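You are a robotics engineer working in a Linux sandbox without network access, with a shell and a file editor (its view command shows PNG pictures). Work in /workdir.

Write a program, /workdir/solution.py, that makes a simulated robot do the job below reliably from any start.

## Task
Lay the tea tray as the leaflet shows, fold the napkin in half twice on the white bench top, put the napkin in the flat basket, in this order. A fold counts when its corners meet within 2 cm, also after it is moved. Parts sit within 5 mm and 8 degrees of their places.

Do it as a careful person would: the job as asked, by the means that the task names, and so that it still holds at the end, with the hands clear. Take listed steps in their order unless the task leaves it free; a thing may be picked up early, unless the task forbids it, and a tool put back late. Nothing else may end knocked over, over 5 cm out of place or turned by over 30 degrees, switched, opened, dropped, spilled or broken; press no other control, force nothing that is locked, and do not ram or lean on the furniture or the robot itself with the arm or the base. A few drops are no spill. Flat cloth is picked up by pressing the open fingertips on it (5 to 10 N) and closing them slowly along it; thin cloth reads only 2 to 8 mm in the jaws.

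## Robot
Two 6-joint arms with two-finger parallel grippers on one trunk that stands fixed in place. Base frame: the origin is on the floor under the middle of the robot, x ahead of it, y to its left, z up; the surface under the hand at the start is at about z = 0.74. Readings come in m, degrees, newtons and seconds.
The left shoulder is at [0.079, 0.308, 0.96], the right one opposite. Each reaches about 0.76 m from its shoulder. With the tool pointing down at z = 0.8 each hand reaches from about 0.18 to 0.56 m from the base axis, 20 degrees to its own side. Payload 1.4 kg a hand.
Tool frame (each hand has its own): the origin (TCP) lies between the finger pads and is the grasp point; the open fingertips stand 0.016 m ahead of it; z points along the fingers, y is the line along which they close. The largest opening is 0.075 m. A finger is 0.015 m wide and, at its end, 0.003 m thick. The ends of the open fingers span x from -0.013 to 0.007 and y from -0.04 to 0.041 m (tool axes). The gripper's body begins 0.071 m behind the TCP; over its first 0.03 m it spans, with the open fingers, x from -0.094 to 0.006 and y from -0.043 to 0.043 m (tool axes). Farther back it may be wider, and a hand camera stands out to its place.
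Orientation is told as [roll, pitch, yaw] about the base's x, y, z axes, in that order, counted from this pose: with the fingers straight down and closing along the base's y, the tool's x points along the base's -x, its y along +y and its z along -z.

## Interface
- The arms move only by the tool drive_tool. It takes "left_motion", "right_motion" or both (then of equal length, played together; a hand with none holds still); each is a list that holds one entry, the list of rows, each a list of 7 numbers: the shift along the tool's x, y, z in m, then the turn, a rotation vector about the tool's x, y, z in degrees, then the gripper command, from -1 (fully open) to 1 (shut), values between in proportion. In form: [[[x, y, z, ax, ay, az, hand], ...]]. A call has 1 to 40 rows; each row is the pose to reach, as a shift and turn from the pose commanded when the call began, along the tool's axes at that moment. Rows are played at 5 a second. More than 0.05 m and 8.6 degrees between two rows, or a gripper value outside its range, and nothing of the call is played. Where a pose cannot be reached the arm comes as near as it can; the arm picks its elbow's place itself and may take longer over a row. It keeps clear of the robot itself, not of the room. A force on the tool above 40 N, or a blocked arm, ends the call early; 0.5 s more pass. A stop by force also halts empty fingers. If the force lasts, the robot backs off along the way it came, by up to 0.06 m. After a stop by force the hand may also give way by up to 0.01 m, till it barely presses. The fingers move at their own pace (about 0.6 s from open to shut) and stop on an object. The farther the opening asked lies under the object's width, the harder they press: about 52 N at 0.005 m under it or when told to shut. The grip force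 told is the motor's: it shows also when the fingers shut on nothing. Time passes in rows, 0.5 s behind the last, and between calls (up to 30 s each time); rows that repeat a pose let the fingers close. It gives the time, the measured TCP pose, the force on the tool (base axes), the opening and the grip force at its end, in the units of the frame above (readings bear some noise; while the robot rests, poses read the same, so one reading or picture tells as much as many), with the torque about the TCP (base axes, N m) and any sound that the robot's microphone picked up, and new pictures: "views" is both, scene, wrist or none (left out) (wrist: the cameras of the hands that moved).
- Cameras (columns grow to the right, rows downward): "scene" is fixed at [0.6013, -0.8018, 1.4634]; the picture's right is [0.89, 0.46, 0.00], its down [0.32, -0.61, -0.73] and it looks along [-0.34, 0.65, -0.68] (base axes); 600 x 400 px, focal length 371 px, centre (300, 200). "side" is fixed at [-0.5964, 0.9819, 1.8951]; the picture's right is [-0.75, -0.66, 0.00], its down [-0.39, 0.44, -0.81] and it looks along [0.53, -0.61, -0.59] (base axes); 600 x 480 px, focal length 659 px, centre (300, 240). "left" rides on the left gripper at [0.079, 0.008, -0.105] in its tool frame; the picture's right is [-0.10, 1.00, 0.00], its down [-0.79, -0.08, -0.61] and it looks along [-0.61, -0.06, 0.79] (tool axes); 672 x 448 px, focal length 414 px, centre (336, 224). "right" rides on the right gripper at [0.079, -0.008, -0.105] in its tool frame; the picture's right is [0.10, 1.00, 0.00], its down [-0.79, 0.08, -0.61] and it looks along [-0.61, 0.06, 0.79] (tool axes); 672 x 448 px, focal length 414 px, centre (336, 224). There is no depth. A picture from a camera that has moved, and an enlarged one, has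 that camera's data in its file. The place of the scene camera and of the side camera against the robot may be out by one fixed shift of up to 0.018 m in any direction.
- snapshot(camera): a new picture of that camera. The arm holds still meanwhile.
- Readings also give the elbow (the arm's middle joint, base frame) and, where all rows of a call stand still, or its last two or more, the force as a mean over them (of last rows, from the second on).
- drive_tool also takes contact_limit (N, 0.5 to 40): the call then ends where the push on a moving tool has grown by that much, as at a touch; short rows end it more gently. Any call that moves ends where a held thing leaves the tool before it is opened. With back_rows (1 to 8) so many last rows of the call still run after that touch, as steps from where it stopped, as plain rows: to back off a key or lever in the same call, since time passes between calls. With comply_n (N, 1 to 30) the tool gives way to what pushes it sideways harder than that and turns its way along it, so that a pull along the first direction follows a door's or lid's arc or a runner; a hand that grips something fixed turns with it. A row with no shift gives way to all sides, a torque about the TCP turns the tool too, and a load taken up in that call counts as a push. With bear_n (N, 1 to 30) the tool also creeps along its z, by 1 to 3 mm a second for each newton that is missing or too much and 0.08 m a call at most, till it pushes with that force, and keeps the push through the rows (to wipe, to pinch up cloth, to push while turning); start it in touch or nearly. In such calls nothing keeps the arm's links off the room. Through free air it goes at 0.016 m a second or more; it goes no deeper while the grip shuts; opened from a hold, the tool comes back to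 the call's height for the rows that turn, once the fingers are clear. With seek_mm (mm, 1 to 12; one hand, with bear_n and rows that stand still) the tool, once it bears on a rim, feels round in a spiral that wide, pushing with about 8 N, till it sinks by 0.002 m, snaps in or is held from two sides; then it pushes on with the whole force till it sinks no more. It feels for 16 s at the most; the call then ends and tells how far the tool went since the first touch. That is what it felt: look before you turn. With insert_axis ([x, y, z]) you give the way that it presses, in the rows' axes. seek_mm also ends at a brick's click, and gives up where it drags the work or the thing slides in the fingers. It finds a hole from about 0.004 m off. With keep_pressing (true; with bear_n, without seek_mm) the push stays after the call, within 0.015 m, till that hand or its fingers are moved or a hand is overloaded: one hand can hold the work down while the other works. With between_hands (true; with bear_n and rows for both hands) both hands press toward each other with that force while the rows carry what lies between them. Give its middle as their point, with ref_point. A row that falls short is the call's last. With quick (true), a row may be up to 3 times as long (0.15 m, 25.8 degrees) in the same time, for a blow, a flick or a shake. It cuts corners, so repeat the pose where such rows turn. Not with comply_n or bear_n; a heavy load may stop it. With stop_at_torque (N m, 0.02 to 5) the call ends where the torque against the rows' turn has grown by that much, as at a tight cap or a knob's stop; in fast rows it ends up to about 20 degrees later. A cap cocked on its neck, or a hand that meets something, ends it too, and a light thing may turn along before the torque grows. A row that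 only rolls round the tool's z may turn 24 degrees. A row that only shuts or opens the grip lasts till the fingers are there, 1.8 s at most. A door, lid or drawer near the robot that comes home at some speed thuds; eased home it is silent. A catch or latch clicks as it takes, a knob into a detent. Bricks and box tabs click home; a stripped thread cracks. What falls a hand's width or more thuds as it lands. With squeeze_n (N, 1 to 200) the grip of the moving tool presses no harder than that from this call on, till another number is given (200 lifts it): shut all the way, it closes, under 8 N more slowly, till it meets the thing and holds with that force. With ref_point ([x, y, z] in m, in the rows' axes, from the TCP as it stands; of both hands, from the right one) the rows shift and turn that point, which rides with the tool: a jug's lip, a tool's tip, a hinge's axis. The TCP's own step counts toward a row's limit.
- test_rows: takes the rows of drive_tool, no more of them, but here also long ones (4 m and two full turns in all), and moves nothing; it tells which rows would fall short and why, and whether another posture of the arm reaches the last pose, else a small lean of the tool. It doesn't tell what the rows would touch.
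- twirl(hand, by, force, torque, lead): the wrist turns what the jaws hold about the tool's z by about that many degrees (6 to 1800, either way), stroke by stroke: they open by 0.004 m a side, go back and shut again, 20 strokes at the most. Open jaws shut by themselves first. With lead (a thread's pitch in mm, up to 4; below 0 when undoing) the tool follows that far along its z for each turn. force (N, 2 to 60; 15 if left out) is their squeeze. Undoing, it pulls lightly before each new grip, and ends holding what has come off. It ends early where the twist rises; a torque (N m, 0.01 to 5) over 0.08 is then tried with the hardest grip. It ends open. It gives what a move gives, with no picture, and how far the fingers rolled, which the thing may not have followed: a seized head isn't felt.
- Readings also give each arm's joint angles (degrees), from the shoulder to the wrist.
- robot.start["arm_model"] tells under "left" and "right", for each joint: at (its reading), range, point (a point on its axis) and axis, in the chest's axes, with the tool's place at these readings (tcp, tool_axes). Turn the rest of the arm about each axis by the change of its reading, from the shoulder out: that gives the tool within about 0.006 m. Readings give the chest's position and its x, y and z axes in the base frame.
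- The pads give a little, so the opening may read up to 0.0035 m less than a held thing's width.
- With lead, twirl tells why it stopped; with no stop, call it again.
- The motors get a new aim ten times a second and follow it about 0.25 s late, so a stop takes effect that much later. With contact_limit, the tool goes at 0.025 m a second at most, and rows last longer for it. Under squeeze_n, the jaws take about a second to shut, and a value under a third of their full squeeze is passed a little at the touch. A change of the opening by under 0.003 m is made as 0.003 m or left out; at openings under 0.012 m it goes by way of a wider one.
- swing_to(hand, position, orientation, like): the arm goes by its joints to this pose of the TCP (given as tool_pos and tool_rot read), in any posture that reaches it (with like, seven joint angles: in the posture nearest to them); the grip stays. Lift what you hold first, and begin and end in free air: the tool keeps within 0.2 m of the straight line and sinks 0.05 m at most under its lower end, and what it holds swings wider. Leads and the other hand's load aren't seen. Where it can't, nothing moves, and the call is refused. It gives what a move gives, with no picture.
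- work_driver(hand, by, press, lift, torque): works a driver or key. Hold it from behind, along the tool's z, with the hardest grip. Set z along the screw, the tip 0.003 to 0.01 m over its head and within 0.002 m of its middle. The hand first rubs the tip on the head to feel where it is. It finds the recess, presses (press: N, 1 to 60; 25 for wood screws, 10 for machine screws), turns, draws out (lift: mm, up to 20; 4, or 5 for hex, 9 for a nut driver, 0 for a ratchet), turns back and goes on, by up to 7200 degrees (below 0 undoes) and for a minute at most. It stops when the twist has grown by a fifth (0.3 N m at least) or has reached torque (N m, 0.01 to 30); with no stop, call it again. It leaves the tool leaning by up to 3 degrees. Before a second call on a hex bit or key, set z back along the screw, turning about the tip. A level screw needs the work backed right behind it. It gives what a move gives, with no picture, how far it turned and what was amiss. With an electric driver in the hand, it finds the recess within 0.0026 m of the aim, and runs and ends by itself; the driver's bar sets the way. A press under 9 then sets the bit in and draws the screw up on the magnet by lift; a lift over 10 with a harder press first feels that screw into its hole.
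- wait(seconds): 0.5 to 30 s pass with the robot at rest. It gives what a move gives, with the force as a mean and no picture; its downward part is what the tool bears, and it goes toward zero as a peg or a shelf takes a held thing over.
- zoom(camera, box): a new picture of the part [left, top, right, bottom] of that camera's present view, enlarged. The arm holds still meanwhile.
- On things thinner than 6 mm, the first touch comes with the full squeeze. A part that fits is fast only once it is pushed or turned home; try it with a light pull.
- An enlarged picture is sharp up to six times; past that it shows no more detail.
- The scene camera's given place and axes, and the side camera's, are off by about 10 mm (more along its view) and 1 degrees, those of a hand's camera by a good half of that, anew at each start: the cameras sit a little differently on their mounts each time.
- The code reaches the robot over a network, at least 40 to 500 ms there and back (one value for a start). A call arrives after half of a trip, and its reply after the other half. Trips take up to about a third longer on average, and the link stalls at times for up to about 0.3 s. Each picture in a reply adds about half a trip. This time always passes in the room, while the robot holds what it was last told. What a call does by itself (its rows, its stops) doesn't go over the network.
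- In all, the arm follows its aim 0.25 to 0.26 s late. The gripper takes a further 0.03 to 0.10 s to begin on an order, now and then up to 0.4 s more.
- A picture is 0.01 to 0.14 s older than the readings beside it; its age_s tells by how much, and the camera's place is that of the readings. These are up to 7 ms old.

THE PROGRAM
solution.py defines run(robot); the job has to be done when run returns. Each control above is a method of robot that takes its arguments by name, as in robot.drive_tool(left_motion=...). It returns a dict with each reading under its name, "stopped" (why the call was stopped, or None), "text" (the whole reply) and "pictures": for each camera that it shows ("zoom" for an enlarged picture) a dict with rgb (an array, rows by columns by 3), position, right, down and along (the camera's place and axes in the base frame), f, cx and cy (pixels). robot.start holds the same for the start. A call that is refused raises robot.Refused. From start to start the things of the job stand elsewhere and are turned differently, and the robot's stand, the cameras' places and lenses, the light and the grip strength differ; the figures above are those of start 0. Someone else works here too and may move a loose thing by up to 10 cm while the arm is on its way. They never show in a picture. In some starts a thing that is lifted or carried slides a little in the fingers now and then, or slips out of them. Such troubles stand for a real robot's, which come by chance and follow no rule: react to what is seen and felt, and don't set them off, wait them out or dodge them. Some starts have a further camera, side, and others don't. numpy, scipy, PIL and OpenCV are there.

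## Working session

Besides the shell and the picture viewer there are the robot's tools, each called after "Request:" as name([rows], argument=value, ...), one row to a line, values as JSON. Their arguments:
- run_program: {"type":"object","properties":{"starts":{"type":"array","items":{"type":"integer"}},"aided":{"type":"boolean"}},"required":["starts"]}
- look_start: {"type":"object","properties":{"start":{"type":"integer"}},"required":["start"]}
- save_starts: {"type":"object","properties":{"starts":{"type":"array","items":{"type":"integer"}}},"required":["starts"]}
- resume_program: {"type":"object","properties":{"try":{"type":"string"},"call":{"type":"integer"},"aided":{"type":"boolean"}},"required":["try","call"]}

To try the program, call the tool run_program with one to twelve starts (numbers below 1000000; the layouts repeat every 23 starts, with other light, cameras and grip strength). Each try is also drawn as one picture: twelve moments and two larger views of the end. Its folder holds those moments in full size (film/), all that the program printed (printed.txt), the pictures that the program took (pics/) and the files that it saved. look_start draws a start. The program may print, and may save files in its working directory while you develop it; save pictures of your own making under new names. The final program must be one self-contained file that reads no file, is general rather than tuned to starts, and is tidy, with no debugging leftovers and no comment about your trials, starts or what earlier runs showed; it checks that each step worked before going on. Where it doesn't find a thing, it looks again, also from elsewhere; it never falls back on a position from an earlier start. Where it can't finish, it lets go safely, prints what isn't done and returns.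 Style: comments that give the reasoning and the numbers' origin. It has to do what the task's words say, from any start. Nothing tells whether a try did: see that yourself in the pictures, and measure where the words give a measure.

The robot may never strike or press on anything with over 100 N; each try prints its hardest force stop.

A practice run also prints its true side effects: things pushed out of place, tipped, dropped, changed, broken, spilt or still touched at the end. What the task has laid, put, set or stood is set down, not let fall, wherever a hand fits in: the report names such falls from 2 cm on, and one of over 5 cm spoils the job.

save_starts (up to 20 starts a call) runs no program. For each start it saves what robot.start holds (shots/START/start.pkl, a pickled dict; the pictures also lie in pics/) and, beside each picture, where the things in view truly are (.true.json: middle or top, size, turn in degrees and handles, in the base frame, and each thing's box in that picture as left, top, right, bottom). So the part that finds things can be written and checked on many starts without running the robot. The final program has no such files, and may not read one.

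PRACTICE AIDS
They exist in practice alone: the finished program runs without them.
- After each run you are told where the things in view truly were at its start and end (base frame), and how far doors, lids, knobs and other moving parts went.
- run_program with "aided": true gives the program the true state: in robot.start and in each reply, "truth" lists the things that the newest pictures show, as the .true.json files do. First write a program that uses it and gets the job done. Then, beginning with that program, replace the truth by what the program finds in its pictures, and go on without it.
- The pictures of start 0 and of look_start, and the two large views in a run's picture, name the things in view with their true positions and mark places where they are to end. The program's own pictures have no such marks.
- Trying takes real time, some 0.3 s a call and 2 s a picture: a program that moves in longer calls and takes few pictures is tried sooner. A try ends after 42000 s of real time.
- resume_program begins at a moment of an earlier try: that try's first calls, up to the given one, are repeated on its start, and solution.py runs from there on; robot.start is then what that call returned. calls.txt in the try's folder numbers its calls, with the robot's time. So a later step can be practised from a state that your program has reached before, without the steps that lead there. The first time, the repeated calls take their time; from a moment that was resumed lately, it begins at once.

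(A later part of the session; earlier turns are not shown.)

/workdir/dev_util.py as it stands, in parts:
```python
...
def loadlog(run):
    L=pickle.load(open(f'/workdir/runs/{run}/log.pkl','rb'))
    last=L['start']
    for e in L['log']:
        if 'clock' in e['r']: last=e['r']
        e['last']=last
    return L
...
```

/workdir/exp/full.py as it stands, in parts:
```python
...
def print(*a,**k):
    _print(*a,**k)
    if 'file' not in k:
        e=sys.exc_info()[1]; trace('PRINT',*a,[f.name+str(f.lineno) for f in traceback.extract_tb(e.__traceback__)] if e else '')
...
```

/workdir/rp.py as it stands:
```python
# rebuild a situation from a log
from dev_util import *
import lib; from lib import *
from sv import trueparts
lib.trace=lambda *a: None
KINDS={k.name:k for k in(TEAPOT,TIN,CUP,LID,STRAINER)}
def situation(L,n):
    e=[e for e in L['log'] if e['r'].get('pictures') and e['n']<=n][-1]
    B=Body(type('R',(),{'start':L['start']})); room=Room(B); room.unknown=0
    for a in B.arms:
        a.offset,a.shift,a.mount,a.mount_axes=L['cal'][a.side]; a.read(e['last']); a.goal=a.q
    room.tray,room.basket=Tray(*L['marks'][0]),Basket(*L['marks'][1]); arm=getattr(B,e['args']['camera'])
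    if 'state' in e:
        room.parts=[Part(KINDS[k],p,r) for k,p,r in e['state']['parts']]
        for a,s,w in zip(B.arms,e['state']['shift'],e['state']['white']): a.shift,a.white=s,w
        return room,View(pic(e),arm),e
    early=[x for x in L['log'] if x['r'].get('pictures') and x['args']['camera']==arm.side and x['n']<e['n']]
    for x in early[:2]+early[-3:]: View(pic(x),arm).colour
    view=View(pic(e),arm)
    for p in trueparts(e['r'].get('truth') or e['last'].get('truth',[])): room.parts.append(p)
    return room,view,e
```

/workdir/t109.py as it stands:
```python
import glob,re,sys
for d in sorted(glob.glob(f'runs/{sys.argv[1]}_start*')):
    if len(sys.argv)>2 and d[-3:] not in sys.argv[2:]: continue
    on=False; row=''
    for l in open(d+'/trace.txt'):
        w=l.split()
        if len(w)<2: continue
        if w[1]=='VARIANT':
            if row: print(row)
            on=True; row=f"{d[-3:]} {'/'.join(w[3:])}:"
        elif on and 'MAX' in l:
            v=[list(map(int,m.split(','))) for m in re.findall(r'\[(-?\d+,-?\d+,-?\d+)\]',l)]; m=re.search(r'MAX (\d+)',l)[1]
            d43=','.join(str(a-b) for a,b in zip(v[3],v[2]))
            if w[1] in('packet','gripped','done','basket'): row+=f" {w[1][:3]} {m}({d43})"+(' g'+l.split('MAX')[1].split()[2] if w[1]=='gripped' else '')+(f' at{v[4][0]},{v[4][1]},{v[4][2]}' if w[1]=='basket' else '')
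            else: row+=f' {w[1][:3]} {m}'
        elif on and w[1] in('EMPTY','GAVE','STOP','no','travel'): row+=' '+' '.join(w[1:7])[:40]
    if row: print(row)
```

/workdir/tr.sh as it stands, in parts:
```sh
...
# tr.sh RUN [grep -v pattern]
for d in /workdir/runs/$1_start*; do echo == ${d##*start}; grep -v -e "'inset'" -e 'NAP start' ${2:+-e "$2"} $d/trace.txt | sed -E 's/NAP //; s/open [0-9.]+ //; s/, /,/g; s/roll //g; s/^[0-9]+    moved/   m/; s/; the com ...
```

View /workdir/v/a.png

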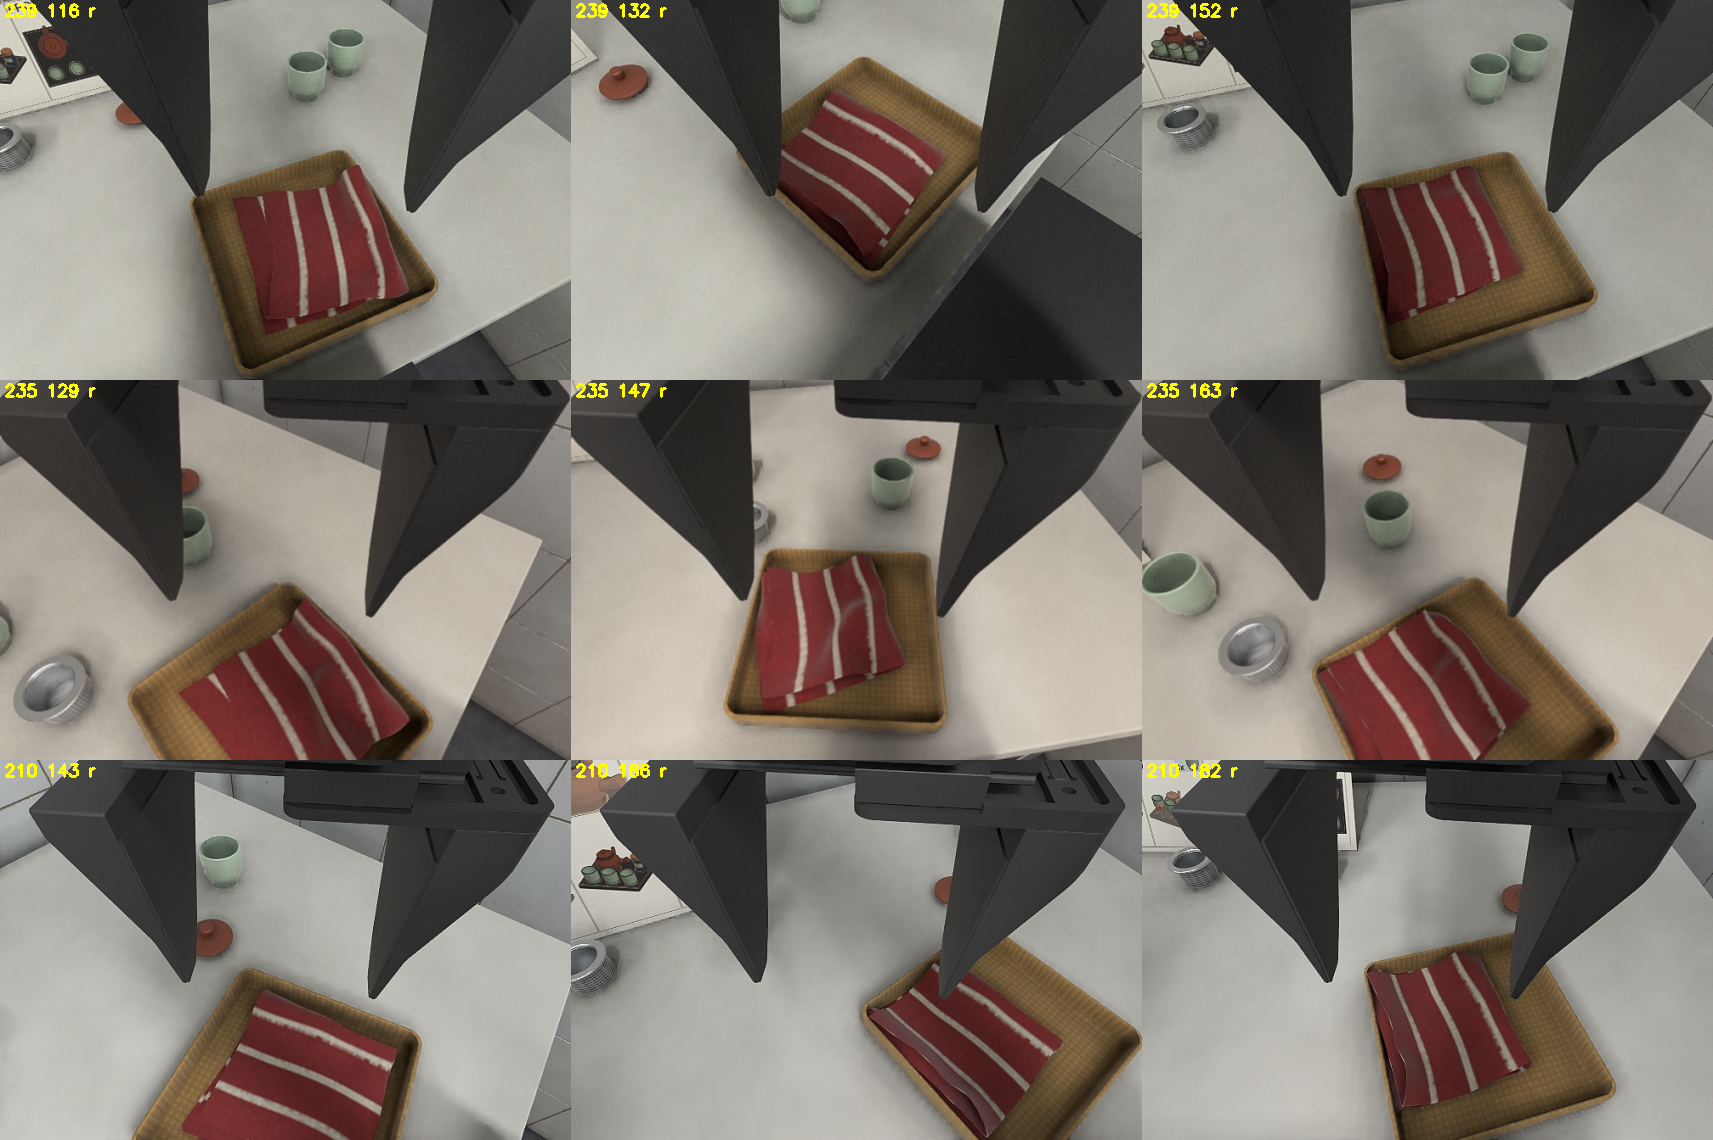

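```bash
cd /workdir; cat exp/zc.py | head -40; echo ------; cat exp/zd.py | head -50; echo -----; cat exp/ze.py | head -50; for r in 040 043 045; do echo == $r; python3 t109.py $r | cut -c1-170; done
```

```text
USE='100 101 102 103 104 106 107 108 109 111 112 21'.split()
VAR=[(20,.064,22,74),(38,.052,18,74),(38,.06,23,74),(30,.056,20,35)]
def choose(k):
    global DEPTH,PACKET_GAP,ALONG,LEAN
    LEAN,PACKET_GAP,DEPTH,ALONG=VAR[k%4]; trace('VARIANT',k%4,*VAR[k%4])
@guarded
def run(robot,room,n):
    i=USE.index(n) if n in USE else 0; choose(i)
    robot.tag='flat'; cloth=find_napkin(room,at_height(nap(robot).mean(0),BENCH),BENCH+.001); robot.tag=''; PICS[0]=False
    strip=first_fold(room,cloth)
    robot.tag='strip'; cloth=find_napkin(room,strip.at(152,74),BENCH+.005); robot.tag=''; seen=cloth.near_left(strip.way); probe('strip',seen)
    spot=lay_spot(room)
    packet=second_fold(room,seen,spot); PICS[0]=True; right=room.body.right
    for k in range(3):
        choose(i+k)
        robot.tag='packetview'; cloth=find_napkin(room,packet.at(76,74),BENCH+.006); robot.tag=''; packet=cloth.near_left(packet.way); trace('size',np.round(cloth.size,3))
        if k==2: break
        crease=packet.local(cloth.hem(packet.at(100,ALONG),packet.u))[0]; probe('packet',packet,crease)
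        stages=plan_stow(Planner(room),packet,crease=crease).stages
        if not stages: trace('no plan'); continue
        grip=stages[0][0]; trace('tilt',round(np.degrees(grip.tilt)))
        try: take_crease(room,grip,PACKET_GAP)
        except Trouble as e: trace(e)
        probe('gripped',packet)
        up=grip.shifted(.04*UP)._replace(lean=rad(40)); move(room,[[up]],.008); probe('down',packet)
        end=grip.shifted(.009*UP+.012*packet.u)._replace(lean=rad(25)); move(room,[[up.shifted(.01*packet.u)],[end]],.008)
        let_go(room,[end],.04); move(room,[raised([right.pinch],.03)]); probe('done',packet)
    stow(room,cloth,packet.way); room.park(room.body.right); probe('basket',basket_sheet(room)); picture('basket',room.basket.place)
    robot.tag='basketview'; list(looks_at(room,room.basket.place,[0],0,.36))
------
USE='100 101 102 103 104 106 107 108 109 111 112 21'.split()
# pin, lean, gap, start depth, end depth, along
VAR=[(1,35,.075,10,10,40),(1,35,.075,6,16,40),(0,35,.064,-30,12,40),(1,48,.064,13,14,40)]
def choose(k):
    global PIN,LEAN,PACKET_GAP,START,BITE_DEPTH,BITE_ALONG
    PIN,LEAN,PACKET_GAP,START,BITE_DEPTH,BITE_ALONG=VAR[k%len(VAR)]; trace('VARIANT',k%len(VAR),*VAR[k%len(VAR)])
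def short_of(pinch,by): return pinch.opened(PACKET_GAP).shifted(-by*flat(pinch.way))
def scoop_company(pinch):
    beside=short_of(pinch,max(BITE_DEPTH+20,BITE_DEPTH-START)/1e3)
    return [short_of(pinch,(BITE_DEPTH-START)/1e3),beside,beside.shifted(.04*UP)]
def plan_stow(planner, packet, limit=np.inf, crease=152):
    (left,right), way_in, leeway = planner.gauges, lane(planner.room), ((), (-10, 10), (10, 20, -10, -20), ())
    pin=Station(packet.pinch(left,40,72,4,-90,30,0,0),((15,-15,30,-30),(-10,10),(),()),.07,lambda p:raised([p],.04))
    grip = packet.pinch(right, crease - BITE_DEPTH, BITE_ALONG, 1, 90, LEAN, 0, 90)
    stages = [[pin,Station(grip, ((), (), (10, -10, -20), ()), PACKET_GAP, scoop_company)],
                [Station(packet.pinch(right, crease - BITE_DEPTH + 8, BITE_ALONG, 22, 90, 35, 0, 90), leeway)]]
    stages += [[Station(way_in.pinch(right, 0, v, z, SLANT, lean, 0, 90), leeway)] for v, z, lean in INTO_BASKET]
    return planner.arrange(stages, limit)
def take_packet(room,packet,pin,grip):
    left,right=room.body.arms
    start,beside,above=scoop_company(grip)
    if PIN: room.park(right); hover(room,pin.shifted(.04*UP),.07)
    else: room.park(left)
    hover(room,above,PACKET_GAP)
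    LOG[0].tag='above'; check_unmoved(room,right); LOG[0].tag=''
    move(room,[raised([beside],.008)]); room.body.settle([right],.001,3)
    move(room,[raised([beside],-.007)]*2,.004); feel_bench(right,beside.tips[2]-grip.tips[2])
    move(room,[raised([beside],.005),raised([start],.002)],.005); room.body.settle([right],.001,2)
    probe('entry',packet); picture('slid',None,right)
    if PIN:
        move(room,[raised([pin],.012),raised([pin],-.004)],.005); press(room,[pin._replace(tips=at_height(pin.tips,BENCH))],7); probe('down',packet); trace('pin force',np.round(left.force,1))
    change_jaws(room,[grip.opened(.012)],.012); probe('low',packet); picture('closing',None,right)
    shut(room,[grip]); probe('gripped',packet); picture('shut',None,right)
    if PIN:
        move(room,[raised([pin],.04)],.008); room.park(left)
@guarded
def run(robot,room,n):
    i=USE.index(n) if n in USE else 0; choose(i); PICS[0]=False; TRUST[0]=1e9; right=room.body.right
    room.napkin=Sheet(at_height(nap(robot).mean(0),BENCH),0.)
    globals()['was_moved']=lambda room,thing:False
    fold_napkin(room)
    for k in range(3):
        packet=room.cloth.near_left(room.napkin.way)
        crease=packet.local(room.cloth.hem(packet.at(100,BITE_ALONG),packet.u))[0]; probe('packet',packet,crease)
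        plan=plan_stow(Planner(room),packet,crease=crease); stages=plan.stages
        if not stages: trace('no plan'); return
        pin,grip=stages[0]; trace('cost',round(plan.cost,1),'pin',np.degrees([pin.way-packet.way,pin.lean]).round(),'tilt',round(np.degrees(grip.tilt)))
        take_packet(room,packet,pin,grip)
        if k==2: break
        move(room,stages[1:2],.008); up=stages[1][0].shifted(.025*UP+.015*packet.u); move(room,[[up]],.008); probe('in',packet)
-----
USE='230 232 235 236 239 242 244 245 247 250 210 211'.split()
# depth, along
VAR=[(20,40),(30,76),(30,40),(20,76)]
def choose(k):
    global PACKET_GAP,BITE_DEPTH,BITE_ALONG,SLANT
    BITE_DEPTH,BITE_ALONG=VAR[k%len(VAR)]; PACKET_GAP=(BITE_DEPTH+28)/1e3; SLANT=round(.85*np.degrees(np.arctan2(76-BITE_ALONG,76-BITE_DEPTH))); trace('VARIANT',k%len(VAR),*VAR[k%len(VAR)])
@guarded
def run(robot,room,n):
    i=USE.index(n) if n in USE else 0; choose(i+3); PICS[0]=False; TRUST[0]=1e9; right=room.body.right
    room.napkin=Sheet(at_height(nap(robot).mean(0),BENCH),0.)
    globals()['was_moved']=lambda room,thing:False
    fold_napkin(room)
    for k in range(4):
        choose(i+k)
        packet=PROBE[0]=room.cloth.near_left(room.napkin.way)
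        crease=packet.local(room.cloth.hem(packet.at(100,BITE_ALONG),packet.u))[0]; probe('packet',packet,crease)
        plan=plan_stow(Planner(room),packet,crease=crease); stages=plan.stages
        if not stages: trace('no plan'); return
        pin=stages[0][0]; trace('cost',round(plan.cost,1),'tilt',round(np.degrees(pin.tilt)))
        room.park(room.body.left)
        try: take_packet(room,pin)
        except Trouble as e:
            trace('EMPTY',e); probe('gripped',packet); set_cloth_down(room); back_off(room); find_napkin(room,BENCH+.005); continue
        probe('gripped',packet); trace('tips',*fmt(packet.local(right.tips())-packet.local(pin.tips)))
        if k<2: picture('shut',None,right); picture('shut',packet.at(140,60,10))
        move(room,stages[1:2],.008)
        if k==3: break
        up=stages[1][0].shifted(.025*UP+.015*packet.u); move(room,[[up]],.008); probe('in',packet)
        if k<2: picture('up',packet.at(140,60,10))
        end=pin.shifted(.006*UP+.025*packet.u)._replace(lean=rad(25)); move(room,[[end]],.008)
        let_go(room,[end],.04); move(room,[raised([right.pinch],.03)]); probe('done',packet)
        find_napkin(room,BENCH+.005)
    move(room,stages[2:3],.01); probe('entry',basket_sheet(room))
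    move(room,stages[3:-1]); move(room,stages[-1:],.008); probe('in',basket_sheet(room)); let_go(room,stages[-1],.04)
    room.park(right); probe('basket',basket_sheet(room)); robot.tag='basketview'; list(looks_at(room,room.basket.place,[0],0,.36))
== 040
100 20/0.064/22/74: dow 34 low 25
100 20/0.064/22/74: pac 11(8,-8,2) gri 20(19,-7,5) g2.5 dow 23 don 21(21,-6,5)
100 38/0.052/18/74: pac 21(19,-9,5) gri 23(22,-7,3) g2.5 dow 24 don 24(23,-6,4)
100 38/0.06/23/74: pac 24(23,-6,4) gri 25(25,-6,4) g2.5 ent 25 in 26 bas 26(-1,-26,2) at59,74,6
101 38/0.052/18/74: dow 29 low 19
101 38/0.052/18/74: pac 14(9,-7,3) gri 14(9,-7,3) g0.0 dow 14 don 14(8,-7,3)
101 38/0.06/23/74: pac 14(8,-6,3) gri 14(8,-6,3) g0.0 dow 14 don 14(8,-6,3)
101 30/0.056/20/35: pac 14(9,-6,3) GAVE UP the right hand has
102 38/0.06/23/74: dow 28 low 19
102 38/0.06/23/74: pac 16(4,-10,3) gri 25(24,-6,4) g2.7 dow 25 don 24(24,-5,4)
102 30/0.056/20/35: pac 24(24,-6,4) gri 28(28,-5,2) g2.1 dow 26 don 24(24,-3,3)
102 20/0.064/22/74: pac 24(23,-6,3) gri 33(34,-4,2) g1.8 ent 33 in 37 bas 37(6,-29,-23) at75,82,19
103 30/0.056/20/35: dow 31 low 20
103 30/0.056/20/35: pac 10(7,-7,2) gri 13(10,-10,1) g2.7 dow 14 don 16(13,-9,2)
103 20/0.064/22/74: pac 16(13,-9,2) gri 24(21,-8,1) g2.0 dow 26 don 27(26,-5,2)
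103 38/0.052/18/74: pac 27(26,-7,2) gri 30(29,-5,2) g2.0 ent 31 in 33 bas 33(5,-25,-22) at49,87,23
104 20/0.064/22/74: dow 31 low 20
104 20/0.064/22/74: pac 15(9,-4,2) gri 21(20,-8,2) g2.5 dow 21 don 22(21,-8,2)
104 38/0.052/18/74: pac 22(21,-10,2) gri 25(23,-9,2) g2.3 dow 27 don 27(26,-8,2)
104 38/0.06/23/74: pac 27(26,-8,2) gri 26(25,-7,2) g2.3 ent 26 in 27 bas 26(-1,-26,2) at63,76,7
106 38/0.052/18/74: dow 34 low 27
106 38/0.052/18/74: pac 13(8,-6,3) gri 16(13,-9,2) g2.6 dow 17 don 15(12,-9,3)
106 38/0.06/23/74: pac 15(11,-9,3) gri 18(16,-9,3) g2.6 dow 23 don 21(20,-5,3)
106 30/0.056/20/35: pac 21(20,-7,3) gri 20(19,-8,2) g3.0 ent 20 in 19 bas 19(-6,-18,3) at91,50,6
107 38/0.06/23/74: dow 26 low 19
107 38/0.06/23/74: pac 16(8,-11,3) gri 19(18,-6,2) g2.2 dow 20 don 19(18,-7,2)
107 30/0.056/20/35: pac 19(18,-7,2) gri 20(18,-6,2) g2.3 dow 20 don 20(17,-6,2)
107 20/0.064/22/74: pac 20(17,-6,2) gri 25(21,-6,4) g2.3 ent 25 in 31 bas 31(-7,-18,2) at77,80,7
108 30/0.056/20/35: dow 33 low 22
108 30/0.056/20/35: pac 21(3,-12,1) gri 14(4,-13,1) g2.7 dow 17 don 15(3,-12,1)
108 20/0.064/22/74: pac 15(3,-12,1) gri 19(15,-11,2) g12.0 dow 17 don 20(17,-10,2)
108 38/0.052/18/74: pac 20(16,-12,2) gri 21(18,-11,2) g11.7 ent 21 in 25 bas 25(-8,-21,3) at82,68,6
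109 20/0.064/22/74: dow 32 low 19
109 20/0.064/22/74: pac 19(5,-8,2) gri 28(15,-11,2) g2.4 dow 31 don 30(15,-9,1)
109 38/0.052/18/74: pac 30(13,-11,1) gri 28(10,-11,1) g2.9 dow 29 don 28(8,-12,1)
109 38/0.06/23/74: pac 28(8,-13,1) gri 35(9,-22,1) g7.4 ent 33 in 32 bas 32(-17,-4,1) at78,76,7
111 38/0.052/18/74: dow 30 low 20
111 38/0.052/18/74: pac 10(8,-7,2) gri 22(22,-6,2) g1.9 dow 27 don 26(26,-2,1)
111 38/0.06/23/74: pac 26(26,-2,1) gri 26(27,-4,1) g2.2 dow 27 don 27(27,-4,1)
111 30/0.056/20/35: pac 27(27,-5,1) gri 25(26,-3,1) g2.9 ent 25 in 24 bas 21(-6,-21,2) at93,52,6
112 38/0.06/23/74: dow 31 low 21
112 38/0.06/23/74: pac 12(8,-10,1) gri 19(18,-7,1) g2.1 dow 20 don 20(20,-5,1)
112 30/0.056/20/35: pac 20(20,-6,1) gri 20(19,-7,1) g3.2 dow 20 don 19(20,-1,2)
112 20/0.064/22/74: pac 19(19,-4,2) gri 26(26,-5,1) g2.5 ent 31 in 37 bas 30(-3,-24,2) at75,65,6
t21 30/0.056/20/35: dow 34 low 21
t21 30/0.056/20/35: pac 18(7,-11,2) gri 16(7,-13,1) g2.5 dow 16 don 13(4,-12,1)
t21 20/0.064/22/74: pac 13(5,-11,1) gri 40(15,-13,2) g2.5 dow 47 don 42(9,-15,2)
t21 38/0.052/18/74: pac 42(8,-15,2) gri 48(15,-13,2) g3.5 ent 48 in 66 bas 63(-7,-17,1) at64,65,6
== 043
100 1/35/0.075/10/10/40: dow 35 low 27 pac 20(20,-4,5) ent 19 dow 19 low 22 gri 21(21,-5,5) g2.7 STOP refused: row 1 steps farther GAVE UP a hand was stopped
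101 1/35/0.075/6/16/40: dow 28 low 17 pac 11(3,-7,3) ent 11 dow 11 low 12 gri 12(4,-9,3) g2.5 in 14 don 13(11,-7,3) pac 13(11,-8,3) ent 13 dow 13 low 12 gri 13(10,-9,3) g
102 0/35/0.064/-30/12/40: dow 31 low 25 pac 13(5,-9,3) ent 13 low 13 gri 13(8,-10,3) g0.0 in 13 don 13(8,-10,3) pac 13(8,-10,3) ent 13 low 13 gri 13(6,-10,3) g0.0 in 14 d
103 1/48/0.064/13/14/40: dow 28 low 21 pac 13(10,-7,2) ent 12 dow 12 low 12 gri 18(17,-7,2) g1.6 in 24 don 20(20,-5,2) pac 20(19,-7,2) ent 20 dow 20 low 20 gri 21(21,-6,2
104 1/35/0.075/10/10/40: dow 30 low 20 pac 10(7,-8,1) ent 10 dow 10 low 10 gri 12(10,-7,2) g1.8 in 13 don 13(9,-7,1) pac 13(9,-7,1) ent 13 dow 12 low 13 gri 14(10,-6,2) g
106 1/35/0.075/6/16/40: dow 33 low 28 pac 11(8,-9,1) ent 10 dow 11 low 11 gri 11(9,-8,1) g2.6 STOP refused: row 1 steps farther GAVE UP a hand was stopped
107 0/35/0.064/-30/12/40: dow 24 low 17 pac 19(9,-6,3) ent 19 low 20 gri 20(9,-7,3) g1.8 in 19 don 20(9,-7,3) pac 20(8,-7,3) ent 20 low 20 gri 20(10,-6,3) g2.5 in 21 don 
108 1/48/0.064/13/14/40: dow 28 low 19 pac 11(8,-8,2) ent 11 dow 10 low 10 gri 12(10,-9,2) g2.1 in 15 don 14(13,-6,1) pac 14(11,-8,1) ent 15 dow 14 low 14 gri 15(13,-8,1)
109 1/35/0.075/10/10/40: dow 29 low 18 pac 11(9,-8,1) ent 11 dow 11 low 11 gri 13(11,-7,2) g2.2 in 20 don 20(11,-8,2) pac 20(12,-6,2) ent 20 dow 20 low 20 gri 20(12,-6,2)
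111 1/35/0.075/6/16/40: dow 31 low 23 pac 15(7,-8,3) ent 16 dow 15 low 15 gri 14(9,-6,1) g2.4 in 19 don 18(8,-8,2) pac 18(9,-7,2) ent 17 dow 17 low 17 gri 17(9,-7,0) g2.9
112 0/35/0.064/-30/12/40: dow 29 low 22 pac 12(7,-10,2) ent 12 low 12 gri 13(10,-9,4) g2.3 in 14 don 15(12,-10,4) pac 15(11,-10,4) ent 15 low 15 gri 15(11,-11,4) g2.5 in 
t21 1/48/0.064/13/14/40: dow 30 low 23 pac 9(8,-5,1) ent 9 dow 9 low 10 gri 12(11,-5,2) g2.0 in 19 don 17(17,-5,3) pac 17(17,-4,3) ent 18 dow 18 low 18 gri 18(17,-3,3) g2
== 045
210 30/76: STOP None dow 28 low 19
210 30/40: pac 10(8,-7,2) dow 12 low 19 gri 23(18,-15,2) g1.8 in 24 don 24(20,-13,2)
210 20/76: pac 24(19,-16,2) dow 24 low 33 gri 32(31,-11,2) g1.8 in 32 don 33(32,-9,2)
210 20/40: pac 33(31,-12,2) dow 33 low 33 gri 34(33,-7,2) g1.8 in 34 don 34(33,-12,2)
210 30/76: pac 34(33,-9,2) dow 34 low 34 gri 33(32,-8,2) g1.7 ent 34 in 33 bas 33(-4,-22,-25) at66,80,23
211 30/40: dow 33 low 27
211 20/76: pac 29(22,3,3) dow 30 low 39 gri 33(26,5,3) g2.1 in 32 don 32(26,8,3)
211 20/40: pac 32(27,4,3) dow 33 low 34 gri 35(24,10,1) g1.8 in 34 don 34(20,17,1)
211 30/76: pac 34(25,5,1) dow 33 low 37 EMPTY the right hand has not gri 40(32,10,-2) g57.9
211 30/40: pac 40(32,13,-2) dow 40 low 42 gri 41(34,12,-2) g1.9 ent 41 in 42 bas 42(20,-27,-27) at63,83,21
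230 20/76: dow 36 low 29
230 20/40: pac 29(0,-10,2) dow 30 low 30 gri 31(0,-8,2) g2.9 in 31 don 31(0,-6,2)
230 30/76: pac 31(-1,-7,2) dow 25 low 25 gri 34(16,3,2) g1.7 in 36 don 34(17,4,2)
230 30/40: pac 34(18,2,2) dow 34 low 31 gri 36(17,-10,1) g1.8 in 34 don 30(16,-4,1)
230 20/76: pac 30(15,-4,1) dow 32 low 31 gri 31(16,-3,1) g1.8 ent 26 in 29 bas 29(13,-20,-12) at27,81,17
232 20/40: dow 30 low 19
232 30/76: pac 15(8,-10,2) dow 15 low 22 gri 23(23,-6,1) g2.0 in 23 don 22(22,-3,2)
232 30/40: pac 22(21,-7,2) dow 22 low 26 gri 26(26,-7,2) g1.7 in 26 don 26(26,-3,1)
232 20/76: pac 26(25,-6,1) dow 26 low 32 gri 36(36,-1,2) g1.7 in 42 don 41(42,0,1)
232 20/40: pac 41(42,0,1) dow 41 low 42 gri 42(42,4,1) g1.7 ent 43 in 43 bas 43(12,-35,-23) at63,81,16
235 30/76: dow 25 low 19
235 30/40: pac 13(11,-7,1) dow 13 low 19 gri 24(23,-9,2) g1.9 in 24 don 23(22,-6,1)
235 20/76: pac 23(21,-9,1) dow 23 low 25 gri 31(32,0,0) g1.9 in 38 don 37(37,8,2)
235 20/40: pac 37(37,4,2) dow 42 low 45 gri 46(45,13,1) g1.9 in 46 don 46(45,13,-1)
235 30/76: pac 46(45,9,-1) dow 46 low 48 gri 47(45,14,-1) g1.9 ent 50 in 48 bas 48(16,-31,-33) at59,85,24
236 30/40: GAVE UP four attempts did not
239 20/76: dow 29 low 17
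239 20/40: pac 12(6,-10,2) dow 12 low 31 gri 51(18,-17,3) g1.5 in 51 don 49(18,-11,3)
239 30/76: pac 49(12,-18,3) dow 49 low 33 gri 37(31,-2,3) g2.2 in 48 don 44(32,-8,3)
239 30/40: pac 44(31,-14,3) dow 42 low 40 gri 42(29,-15,3) g2.2 in 42 don 41(30,-19,3)
239 20/76: pac 41(30,-18,3) dow 41 low 38 gri 38(37,-9,7) g1.8 ent 51 in 52 bas 49(-11,-48,-5) at91,66,23
242 20/40: dow 39 low 36
242 30/76: pac 16(3,-16,3) dow 16 low 26 gri 33(27,-19,3) g1.8 in 33 don 32(28,-16,3)
242 30/40: pac 32(25,-19,3) dow 31 low 31 gri 32(27,-18,3) g1.9 in 33 don 31(28,-16,3)
242 20/76: pac 31(26,-16,3) dow 31 low 32 gri 34(31,-15,3) g1.6 in 36 don 32(30,-11,3)
242 20/40: pac 32(30,-12,3) dow 40 low 41 gri 41(41,-7,3) g1.9 ent 43 in 47 bas 47(-3,-47,-5) at78,73,8
244 30/76: GAVE UP four attempts did not
245 30/40: dow 26 low 20
245 20/76: pac 15(9,-8,3) dow 16 low 17 gri 15(16,-4,3) g1.7 in 16 don 17(15,-1,3)
245 20/40: pac 17(14,-6,3) dow 17 low 24 gri 28(15,0,3) g1.7 in 27 don 26(12,2,3)
245 30/76: pac 26(12,-3,3) dow 26 low 26 gri 32(32,0,1) g2.0 in 44 don 40(38,11,1)
245 30/40: pac 40(39,11,1) dow 40 low 40 gri 40(39,9,1) g1.7 ent 48 in 44 bas 44(20,-34,-21) at51,76,12
247 20/76: dow 28 low 20
247 20/40: pac 9(6,-8,1) dow 9 low 22 gri 25(24,-7,2) g1.4 in 27 don 26(25,-7,3)
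247 30/76: pac 26(24,-10,3) dow 25 low 33 gri 48(26,-7,2) g2.5 in 57 don 54(26,-5,2)
247 30/40: pac 54(25,-7,2) dow 54 low 52 gri 50(26,-10,2) g2.5 in 50 don 48(23,-9,2)
247 20/76: pac 48(23,-9,2) dow 48 low 48 gri 57(31,-12,2) g1.4 ent 63 in 54 bas 48(-17,-20,-18) at44,86,31
250 20/40: dow 25 low 19
250 30/76: pac 13(11,-9,1) dow 13 low 22 gri 32(23,-23,2) g2.3 in 32 don 29(22,-19,2)
250 30/40: pac 29(20,-21,2) dow 29 low 28 gri 28(24,-15,2) g1.8 in 29 don 28(25,-14,2)
250 20/76: pac 28(23,-17,2) dow 28 low 35 gri 36(37,-1,1) g1.7 in 35 don 34(34,-1,1)
250 20/40: pac 34(34,-3,1) dow 34 low 38 gri 38(38,3,1) g1.7 ent 39 in 41 bas 42(0,-42,1) at82,76,6
```

```bash
cd /workdir; python3 t109.py 043 | cut -c1-520; for s in 230 232 235 236 239 242 244 245 247 248 250 251; do echo $s $(grep -E "^\S+ (packet|gripped|entry|in|basket) " runs/044_start$s/trace.txt | sed -E 's/\[[^]]*\] \[[^]]*\] (\[[^]]*\]) (\[[^]]*\]) at \[[^]]*\]/\1\2/' | cut -d' ' -f2- | tr '\n' ';'); done
```

```text
100 1/35/0.075/10/10/40: dow 35 low 27 pac 20(20,-4,5) ent 19 dow 19 low 22 gri 21(21,-5,5) g2.7 STOP refused: row 1 steps farther GAVE UP a hand was stopped
101 1/35/0.075/6/16/40: dow 28 low 17 pac 11(3,-7,3) ent 11 dow 11 low 12 gri 12(4,-9,3) g2.5 in 14 don 13(11,-7,3) pac 13(11,-8,3) ent 13 dow 13 low 12 gri 13(10,-9,3) g2.8 in 14 don 16(11,-8,3) pac 16(12,-7,3) ent 16 dow 16 low 16 gri 17(11,-8,3) g3.2 STOP refused: row 1 steps farther GAVE UP a hand was stopped
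102 0/35/0.064/-30/12/40: dow 31 low 25 pac 13(5,-9,3) ent 13 low 13 gri 13(8,-10,3) g0.0 in 13 don 13(8,-10,3) pac 13(8,-10,3) ent 13 low 13 gri 13(6,-10,3) g0.0 in 14 don 14(7,-10,3) pac 14(7,-10,3) ent 14 low 13 gri 13(7,-10,3) g1.8 ent 15 in 16 bas 16(-7,-12,3) at62,80,6
103 1/48/0.064/13/14/40: dow 28 low 21 pac 13(10,-7,2) ent 12 dow 12 low 12 gri 18(17,-7,2) g1.6 in 24 don 20(20,-5,2) pac 20(19,-7,2) ent 20 dow 20 low 20 gri 21(21,-6,2) g2.3 in 29 don 29(29,-8,2) pac 29(29,-5,2) ent 30 dow 29 low 29 gri 29(29,-8,2) g2.0 ent 31 in 33 bas 32(-5,-32,1) at66,75,6
104 1/35/0.075/10/10/40: dow 30 low 20 pac 10(7,-8,1) ent 10 dow 10 low 10 gri 12(10,-7,2) g1.8 in 13 don 13(9,-7,1) pac 13(9,-7,1) ent 13 dow 12 low 13 gri 14(10,-6,2) g2.5 in 15 don 17(9,-8,2) pac 17(11,-6,2) ent 17 dow 18 low 18 gri 21(9,-12,2) g3.1 STOP refused: row 1 steps farther GAVE UP a hand was stopped
106 1/35/0.075/6/16/40: dow 33 low 28 pac 11(8,-9,1) ent 10 dow 11 low 11 gri 11(9,-8,1) g2.6 STOP refused: row 1 steps farther GAVE UP a hand was stopped
107 0/35/0.064/-30/12/40: dow 24 low 17 pac 19(9,-6,3) ent 19 low 20 gri 20(9,-7,3) g1.8 in 19 don 20(9,-7,3) pac 20(8,-7,3) ent 20 low 20 gri 20(10,-6,3) g2.5 in 21 don 21(9,-8,3) pac 21(10,-8,3) ent 21 low 21 gri 20(8,-7,3) g2.6 ent 20 in 19 bas 19(-10,-8,3) at85,63,6
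108 1/48/0.064/13/14/40: dow 28 low 19 pac 11(8,-8,2) ent 11 dow 10 low 10 gri 12(10,-9,2) g2.1 in 15 don 14(13,-6,1) pac 14(11,-8,1) ent 15 dow 14 low 14 gri 15(13,-8,1) g2.7 STOP refused: row 1 steps farther GAVE UP a hand was stopped
109 1/35/0.075/10/10/40: dow 29 low 18 pac 11(9,-8,1) ent 11 dow 11 low 11 gri 13(11,-7,2) g2.2 in 20 don 20(11,-8,2) pac 20(12,-6,2) ent 20 dow 20 low 20 gri 20(12,-6,2) g2.6 in 24 don 28(13,-7,2) pac 28(13,-7,2) ent 28 dow 27 low 28 gri 29(11,-13,2) g2.6 ent 28 in 29 bas 31(-12,-10,2) at75,62,6
111 1/35/0.075/6/16/40: dow 31 low 23 pac 15(7,-8,3) ent 16 dow 15 low 15 gri 14(9,-6,1) g2.4 in 19 don 18(8,-8,2) pac 18(9,-7,2) ent 17 dow 17 low 17 gri 17(9,-7,0) g2.9 in 22 don 24(9,-8,1) pac 24(10,-7,1) ent 24 dow 25 low 25 gri 24(10,-8,1) g2.9 ent 26 in 29 bas 30(-9,-9,2) at73,61,7
112 0/35/0.064/-30/12/40: dow 29 low 22 pac 12(7,-10,2) ent 12 low 12 gri 13(10,-9,4) g2.3 in 14 don 15(12,-10,4) pac 15(11,-10,4) ent 15 low 15 gri 15(11,-11,4) g2.5 in 15 don 14(11,-9,4) pac 14(11,-9,4) ent 14 low 14 gri 16(13,-10,4) g2.7 ent 15 in 19 bas 18(-8,-16,3) at72,64,7
t21 1/48/0.064/13/14/40: dow 30 low 23 pac 9(8,-5,1) ent 9 dow 9 low 10 gri 12(11,-5,2) g2.0 in 19 don 17(17,-5,3) pac 17(17,-4,3) ent 18 dow 18 low 18 gri 18(17,-3,3) g2.2 STOP refused: row 1 steps farther GAVE UP a hand was stopped
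230 packet [-11,-5,-1][12,7,1] MAX 25 75.0 75.0 143;gripped [-11,-4,0][14,6,0] MAX 26 75.0 1.8 ;entry [-7,12,0][4,-13,0] MAX 28 75.0 1.7 ;in [-8,11,1][7,-18,0] MAX 32 75.0 1.7 ;basket [-8,11,1][8,-17,0] MAX 31 75.0 75.0 ;
232 packet [3,14,-1][4,-1,1] MAX 26 74.6 74.9 150;gripped [4,15,-1][7,-2,1] MAX 28 74.6 1.7 ;entry [13,1,-1][4,-13,1] MAX 28 74.6 1.7 ;in [10,2,-1][1,-18,1] MAX 28 74.6 1.7 ;basket [10,2,-1][2,-18,1] MAX 29 74.6 74.9 ;
235 packet [-11,2,-1][1,-5,2] MAX 21 74.7 74.7 149;packet [-11,2,-1][2,-5,2] MAX 20 74.7 74.7 151;gripped [-11,3,-1][1,-5,2] MAX 20 74.7 0.7 ;entry [-4,10,-1][-3,-4,2] MAX 20 74.7 0.7 ;in [-4,10,-1][-3,-4,2] MAX 20 74.7 0.7 ;packet [-11,2,-1][2,-5,2] MAX 20 74.7 74.7 151;packet [-11,2,-1][2,-5,2] MAX 19 74.7 74.4 151;basket [-3,11,-1][-4,-4,2] MAX 21 74.7 74.7 ;
236 packet [-6,7,0][4,-3,1] MAX 15 74.9 74.9 148;packet [-7,6,0][3,-3,1] MAX 15 74.9 74.5 151;packet [-6,7,0][4,-3,1] MAX 14 74.9 74.9 152;packet [-7,6,0][4,-2,1] MAX 15 74.9 74.9 151;basket [2,9,0][0,-5,1] MAX 14 74.9 74.5 ;
239 packet [3,8,-2][6,-1,4] MAX 14 75.0 74.8 150;gripped [-2,6,-1][11,-6,2] MAX 18 75.0 2.0 ;entry [6,4,-1][-3,-14,2] MAX 19 75.0 1.8 ;in [1,7,0][-4,-21,2] MAX 28 75.0 1.8 ;basket [2,7,0][-4,-21,2] MAX 28 75.0 74.8 ;
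242 basket [-99,136,0][-56,122,0] MAX 333 75.0 75.0 ;
244 basket [-118,182,1][179,114,0] MAX 432 74.5 74.9 ;
245 basket [-135,169,1][167,131,0] MAX 432 75.1 75.1 ;
247 basket [-151,154,1][152,148,0] MAX 432 74.9 74.9 ;
248 basket [11,55,4][59,-98,4] MAX 176 74.7 74.6 ;
250 packet [-4,8,1][3,0,2] MAX 14 75.0 74.9 148;gripped [-7,9,1][12,0,1] MAX 21 75.0 1.7 ;entry [7,10,1][2,-21,1] MAX 31 75.0 1.7 ;in [4,14,0][2,-31,1] MAX 45 75.0 1.7 ;basket [4,14,0][4,-30,1] MAX 44 75.0 75.0 ;
251 basket [56,83,-1][57,-103,4] MAX 185 75.0 75.0 ;
```

```bash
cd /workdir; python3 - <<'E'
from rp import *
for s in (101,106,103,108,111):
    L=loadlog(f'043_start{s}')
    print(s,[(e['n'],e.get('tag'),e['args'].get('camera')[0]) for e in L['log'] if e['r'].get('pictures') and e.get('tag')])
L=loadlog('046_start232')
print([(e['n'],e.get('tag'),e['args'].get('camera')[0]) for e in L['log'] if e['r'].get('pictures')])
E
cat runs/046_start209/trace.txt | sed -n '/stow/,/basket/p' | cut -c1-150 | head -40
```

```text
101 [(84, 'above', 'r'), (93, 'slid', 'r'), (97, 'closing', 'r'), (100, 'shut', 'r'), (116, 'above', 'r'), (123, 'slid', 'r'), (127, 'closing', 'r'), (130, 'shut', 'r'), (146, 'above', 'r'), (153, 'slid', 'r'), (157, 'closing', 'r'), (160, 'shut', 'r')]
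106 [(91, 'above', 'r'), (100, 'slid', 'r'), (105, 'closing', 'r'), (108, 'shut', 'r')]
103 [(86, 'above', 'r'), (94, 'slid', 'r'), (99, 'closing', 'r'), (102, 'shut', 'r'), (116, 'above', 'r'), (125, 'slid', 'r'), (129, 'closing', 'r'), (132, 'shut', 'r'), (148, 'above', 'r'), (156, 'slid', 'r'), (160, 'closing', 'r'), (163, 'shut', 'r'), (174, 'basketview', 'r')]
108 [(96, 'above', 'r'), (103, 'slid', 'r'), (108, 'closing', 'r'), (111, 'shut', 'r'), (127, 'above', 'r'), (136, 'slid', 'r'), (141, 'closing', 'r'), (144, 'shut', 'r')]
111 [(89, 'above', 'r'), (97, 'slid', 'r'), (101, 'closing', 'r'), (104, 'shut', 'r'), (120, 'above', 'r'), (129, 'slid', 'r'), (133, 'closing', 'r'), (136, 'shut', 'r'), (152, 'above', 'r'), (160, 'slid', 'r'), (164, 'closing', 'r'), (167, 'shut', 'r'), (178, 'basketview', 'r')]
[(5, '', 'r'), (7, '', 'r'), (9, '', 'r'), (13, '', 'r'), (33, '', 'r'), (35, '', 'r'), (37, '', 'r'), (50, '', 'l'), (52, '', 'l'), (65, '', 'l'), (75, '', 'r'), (77, '', 'r'), (88, 'shut', 'r'), (90, 'up', 's'), (96, '', 'r'), (98, '', 'r'), (100, '', 'r'), (122, 'basketview', 'r'), (124, 'basketview', 'r'), (126, '', 'r'), (139, 'basketview', 'r'), (141, '', 'r'), (155, 'basketview', 'r')]
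110 VARIANT 0 stow
110 packet [4,-7,-1] [-2,-1,-1] [-8,5,-1] [7,3,2] at [2,145,2] MAX 17 74.6 74.8 152
112 unmoved 502 0.005 [2.,-1.,0.] 0.0028
121 slow 13.4
122 slow 13.4
123 slow 13.4
124 slow 13.4
125 gripped [3,-7,-1] [-3,0,-1] [-10,5,0] [10,2,2] at [3,141,2] MAX 20 74.6 11.0 
127 entry [-5,-4,-1] [-2,4,-1] [2,11,0] [4,-11,2] at [104,247,2] MAX 22 74.6 11.0 
129 in [-2,-4,-1] [-2,6,-1] [3,10,0] [1,-12,2] at [53,42,6] MAX 22 74.6 11.0 
132 basket [-2,-4,-1] [-2,6,-1] [3,10,0] [1,-12,2] at [57,43,6] MAX 22 74.6 40.0 
```

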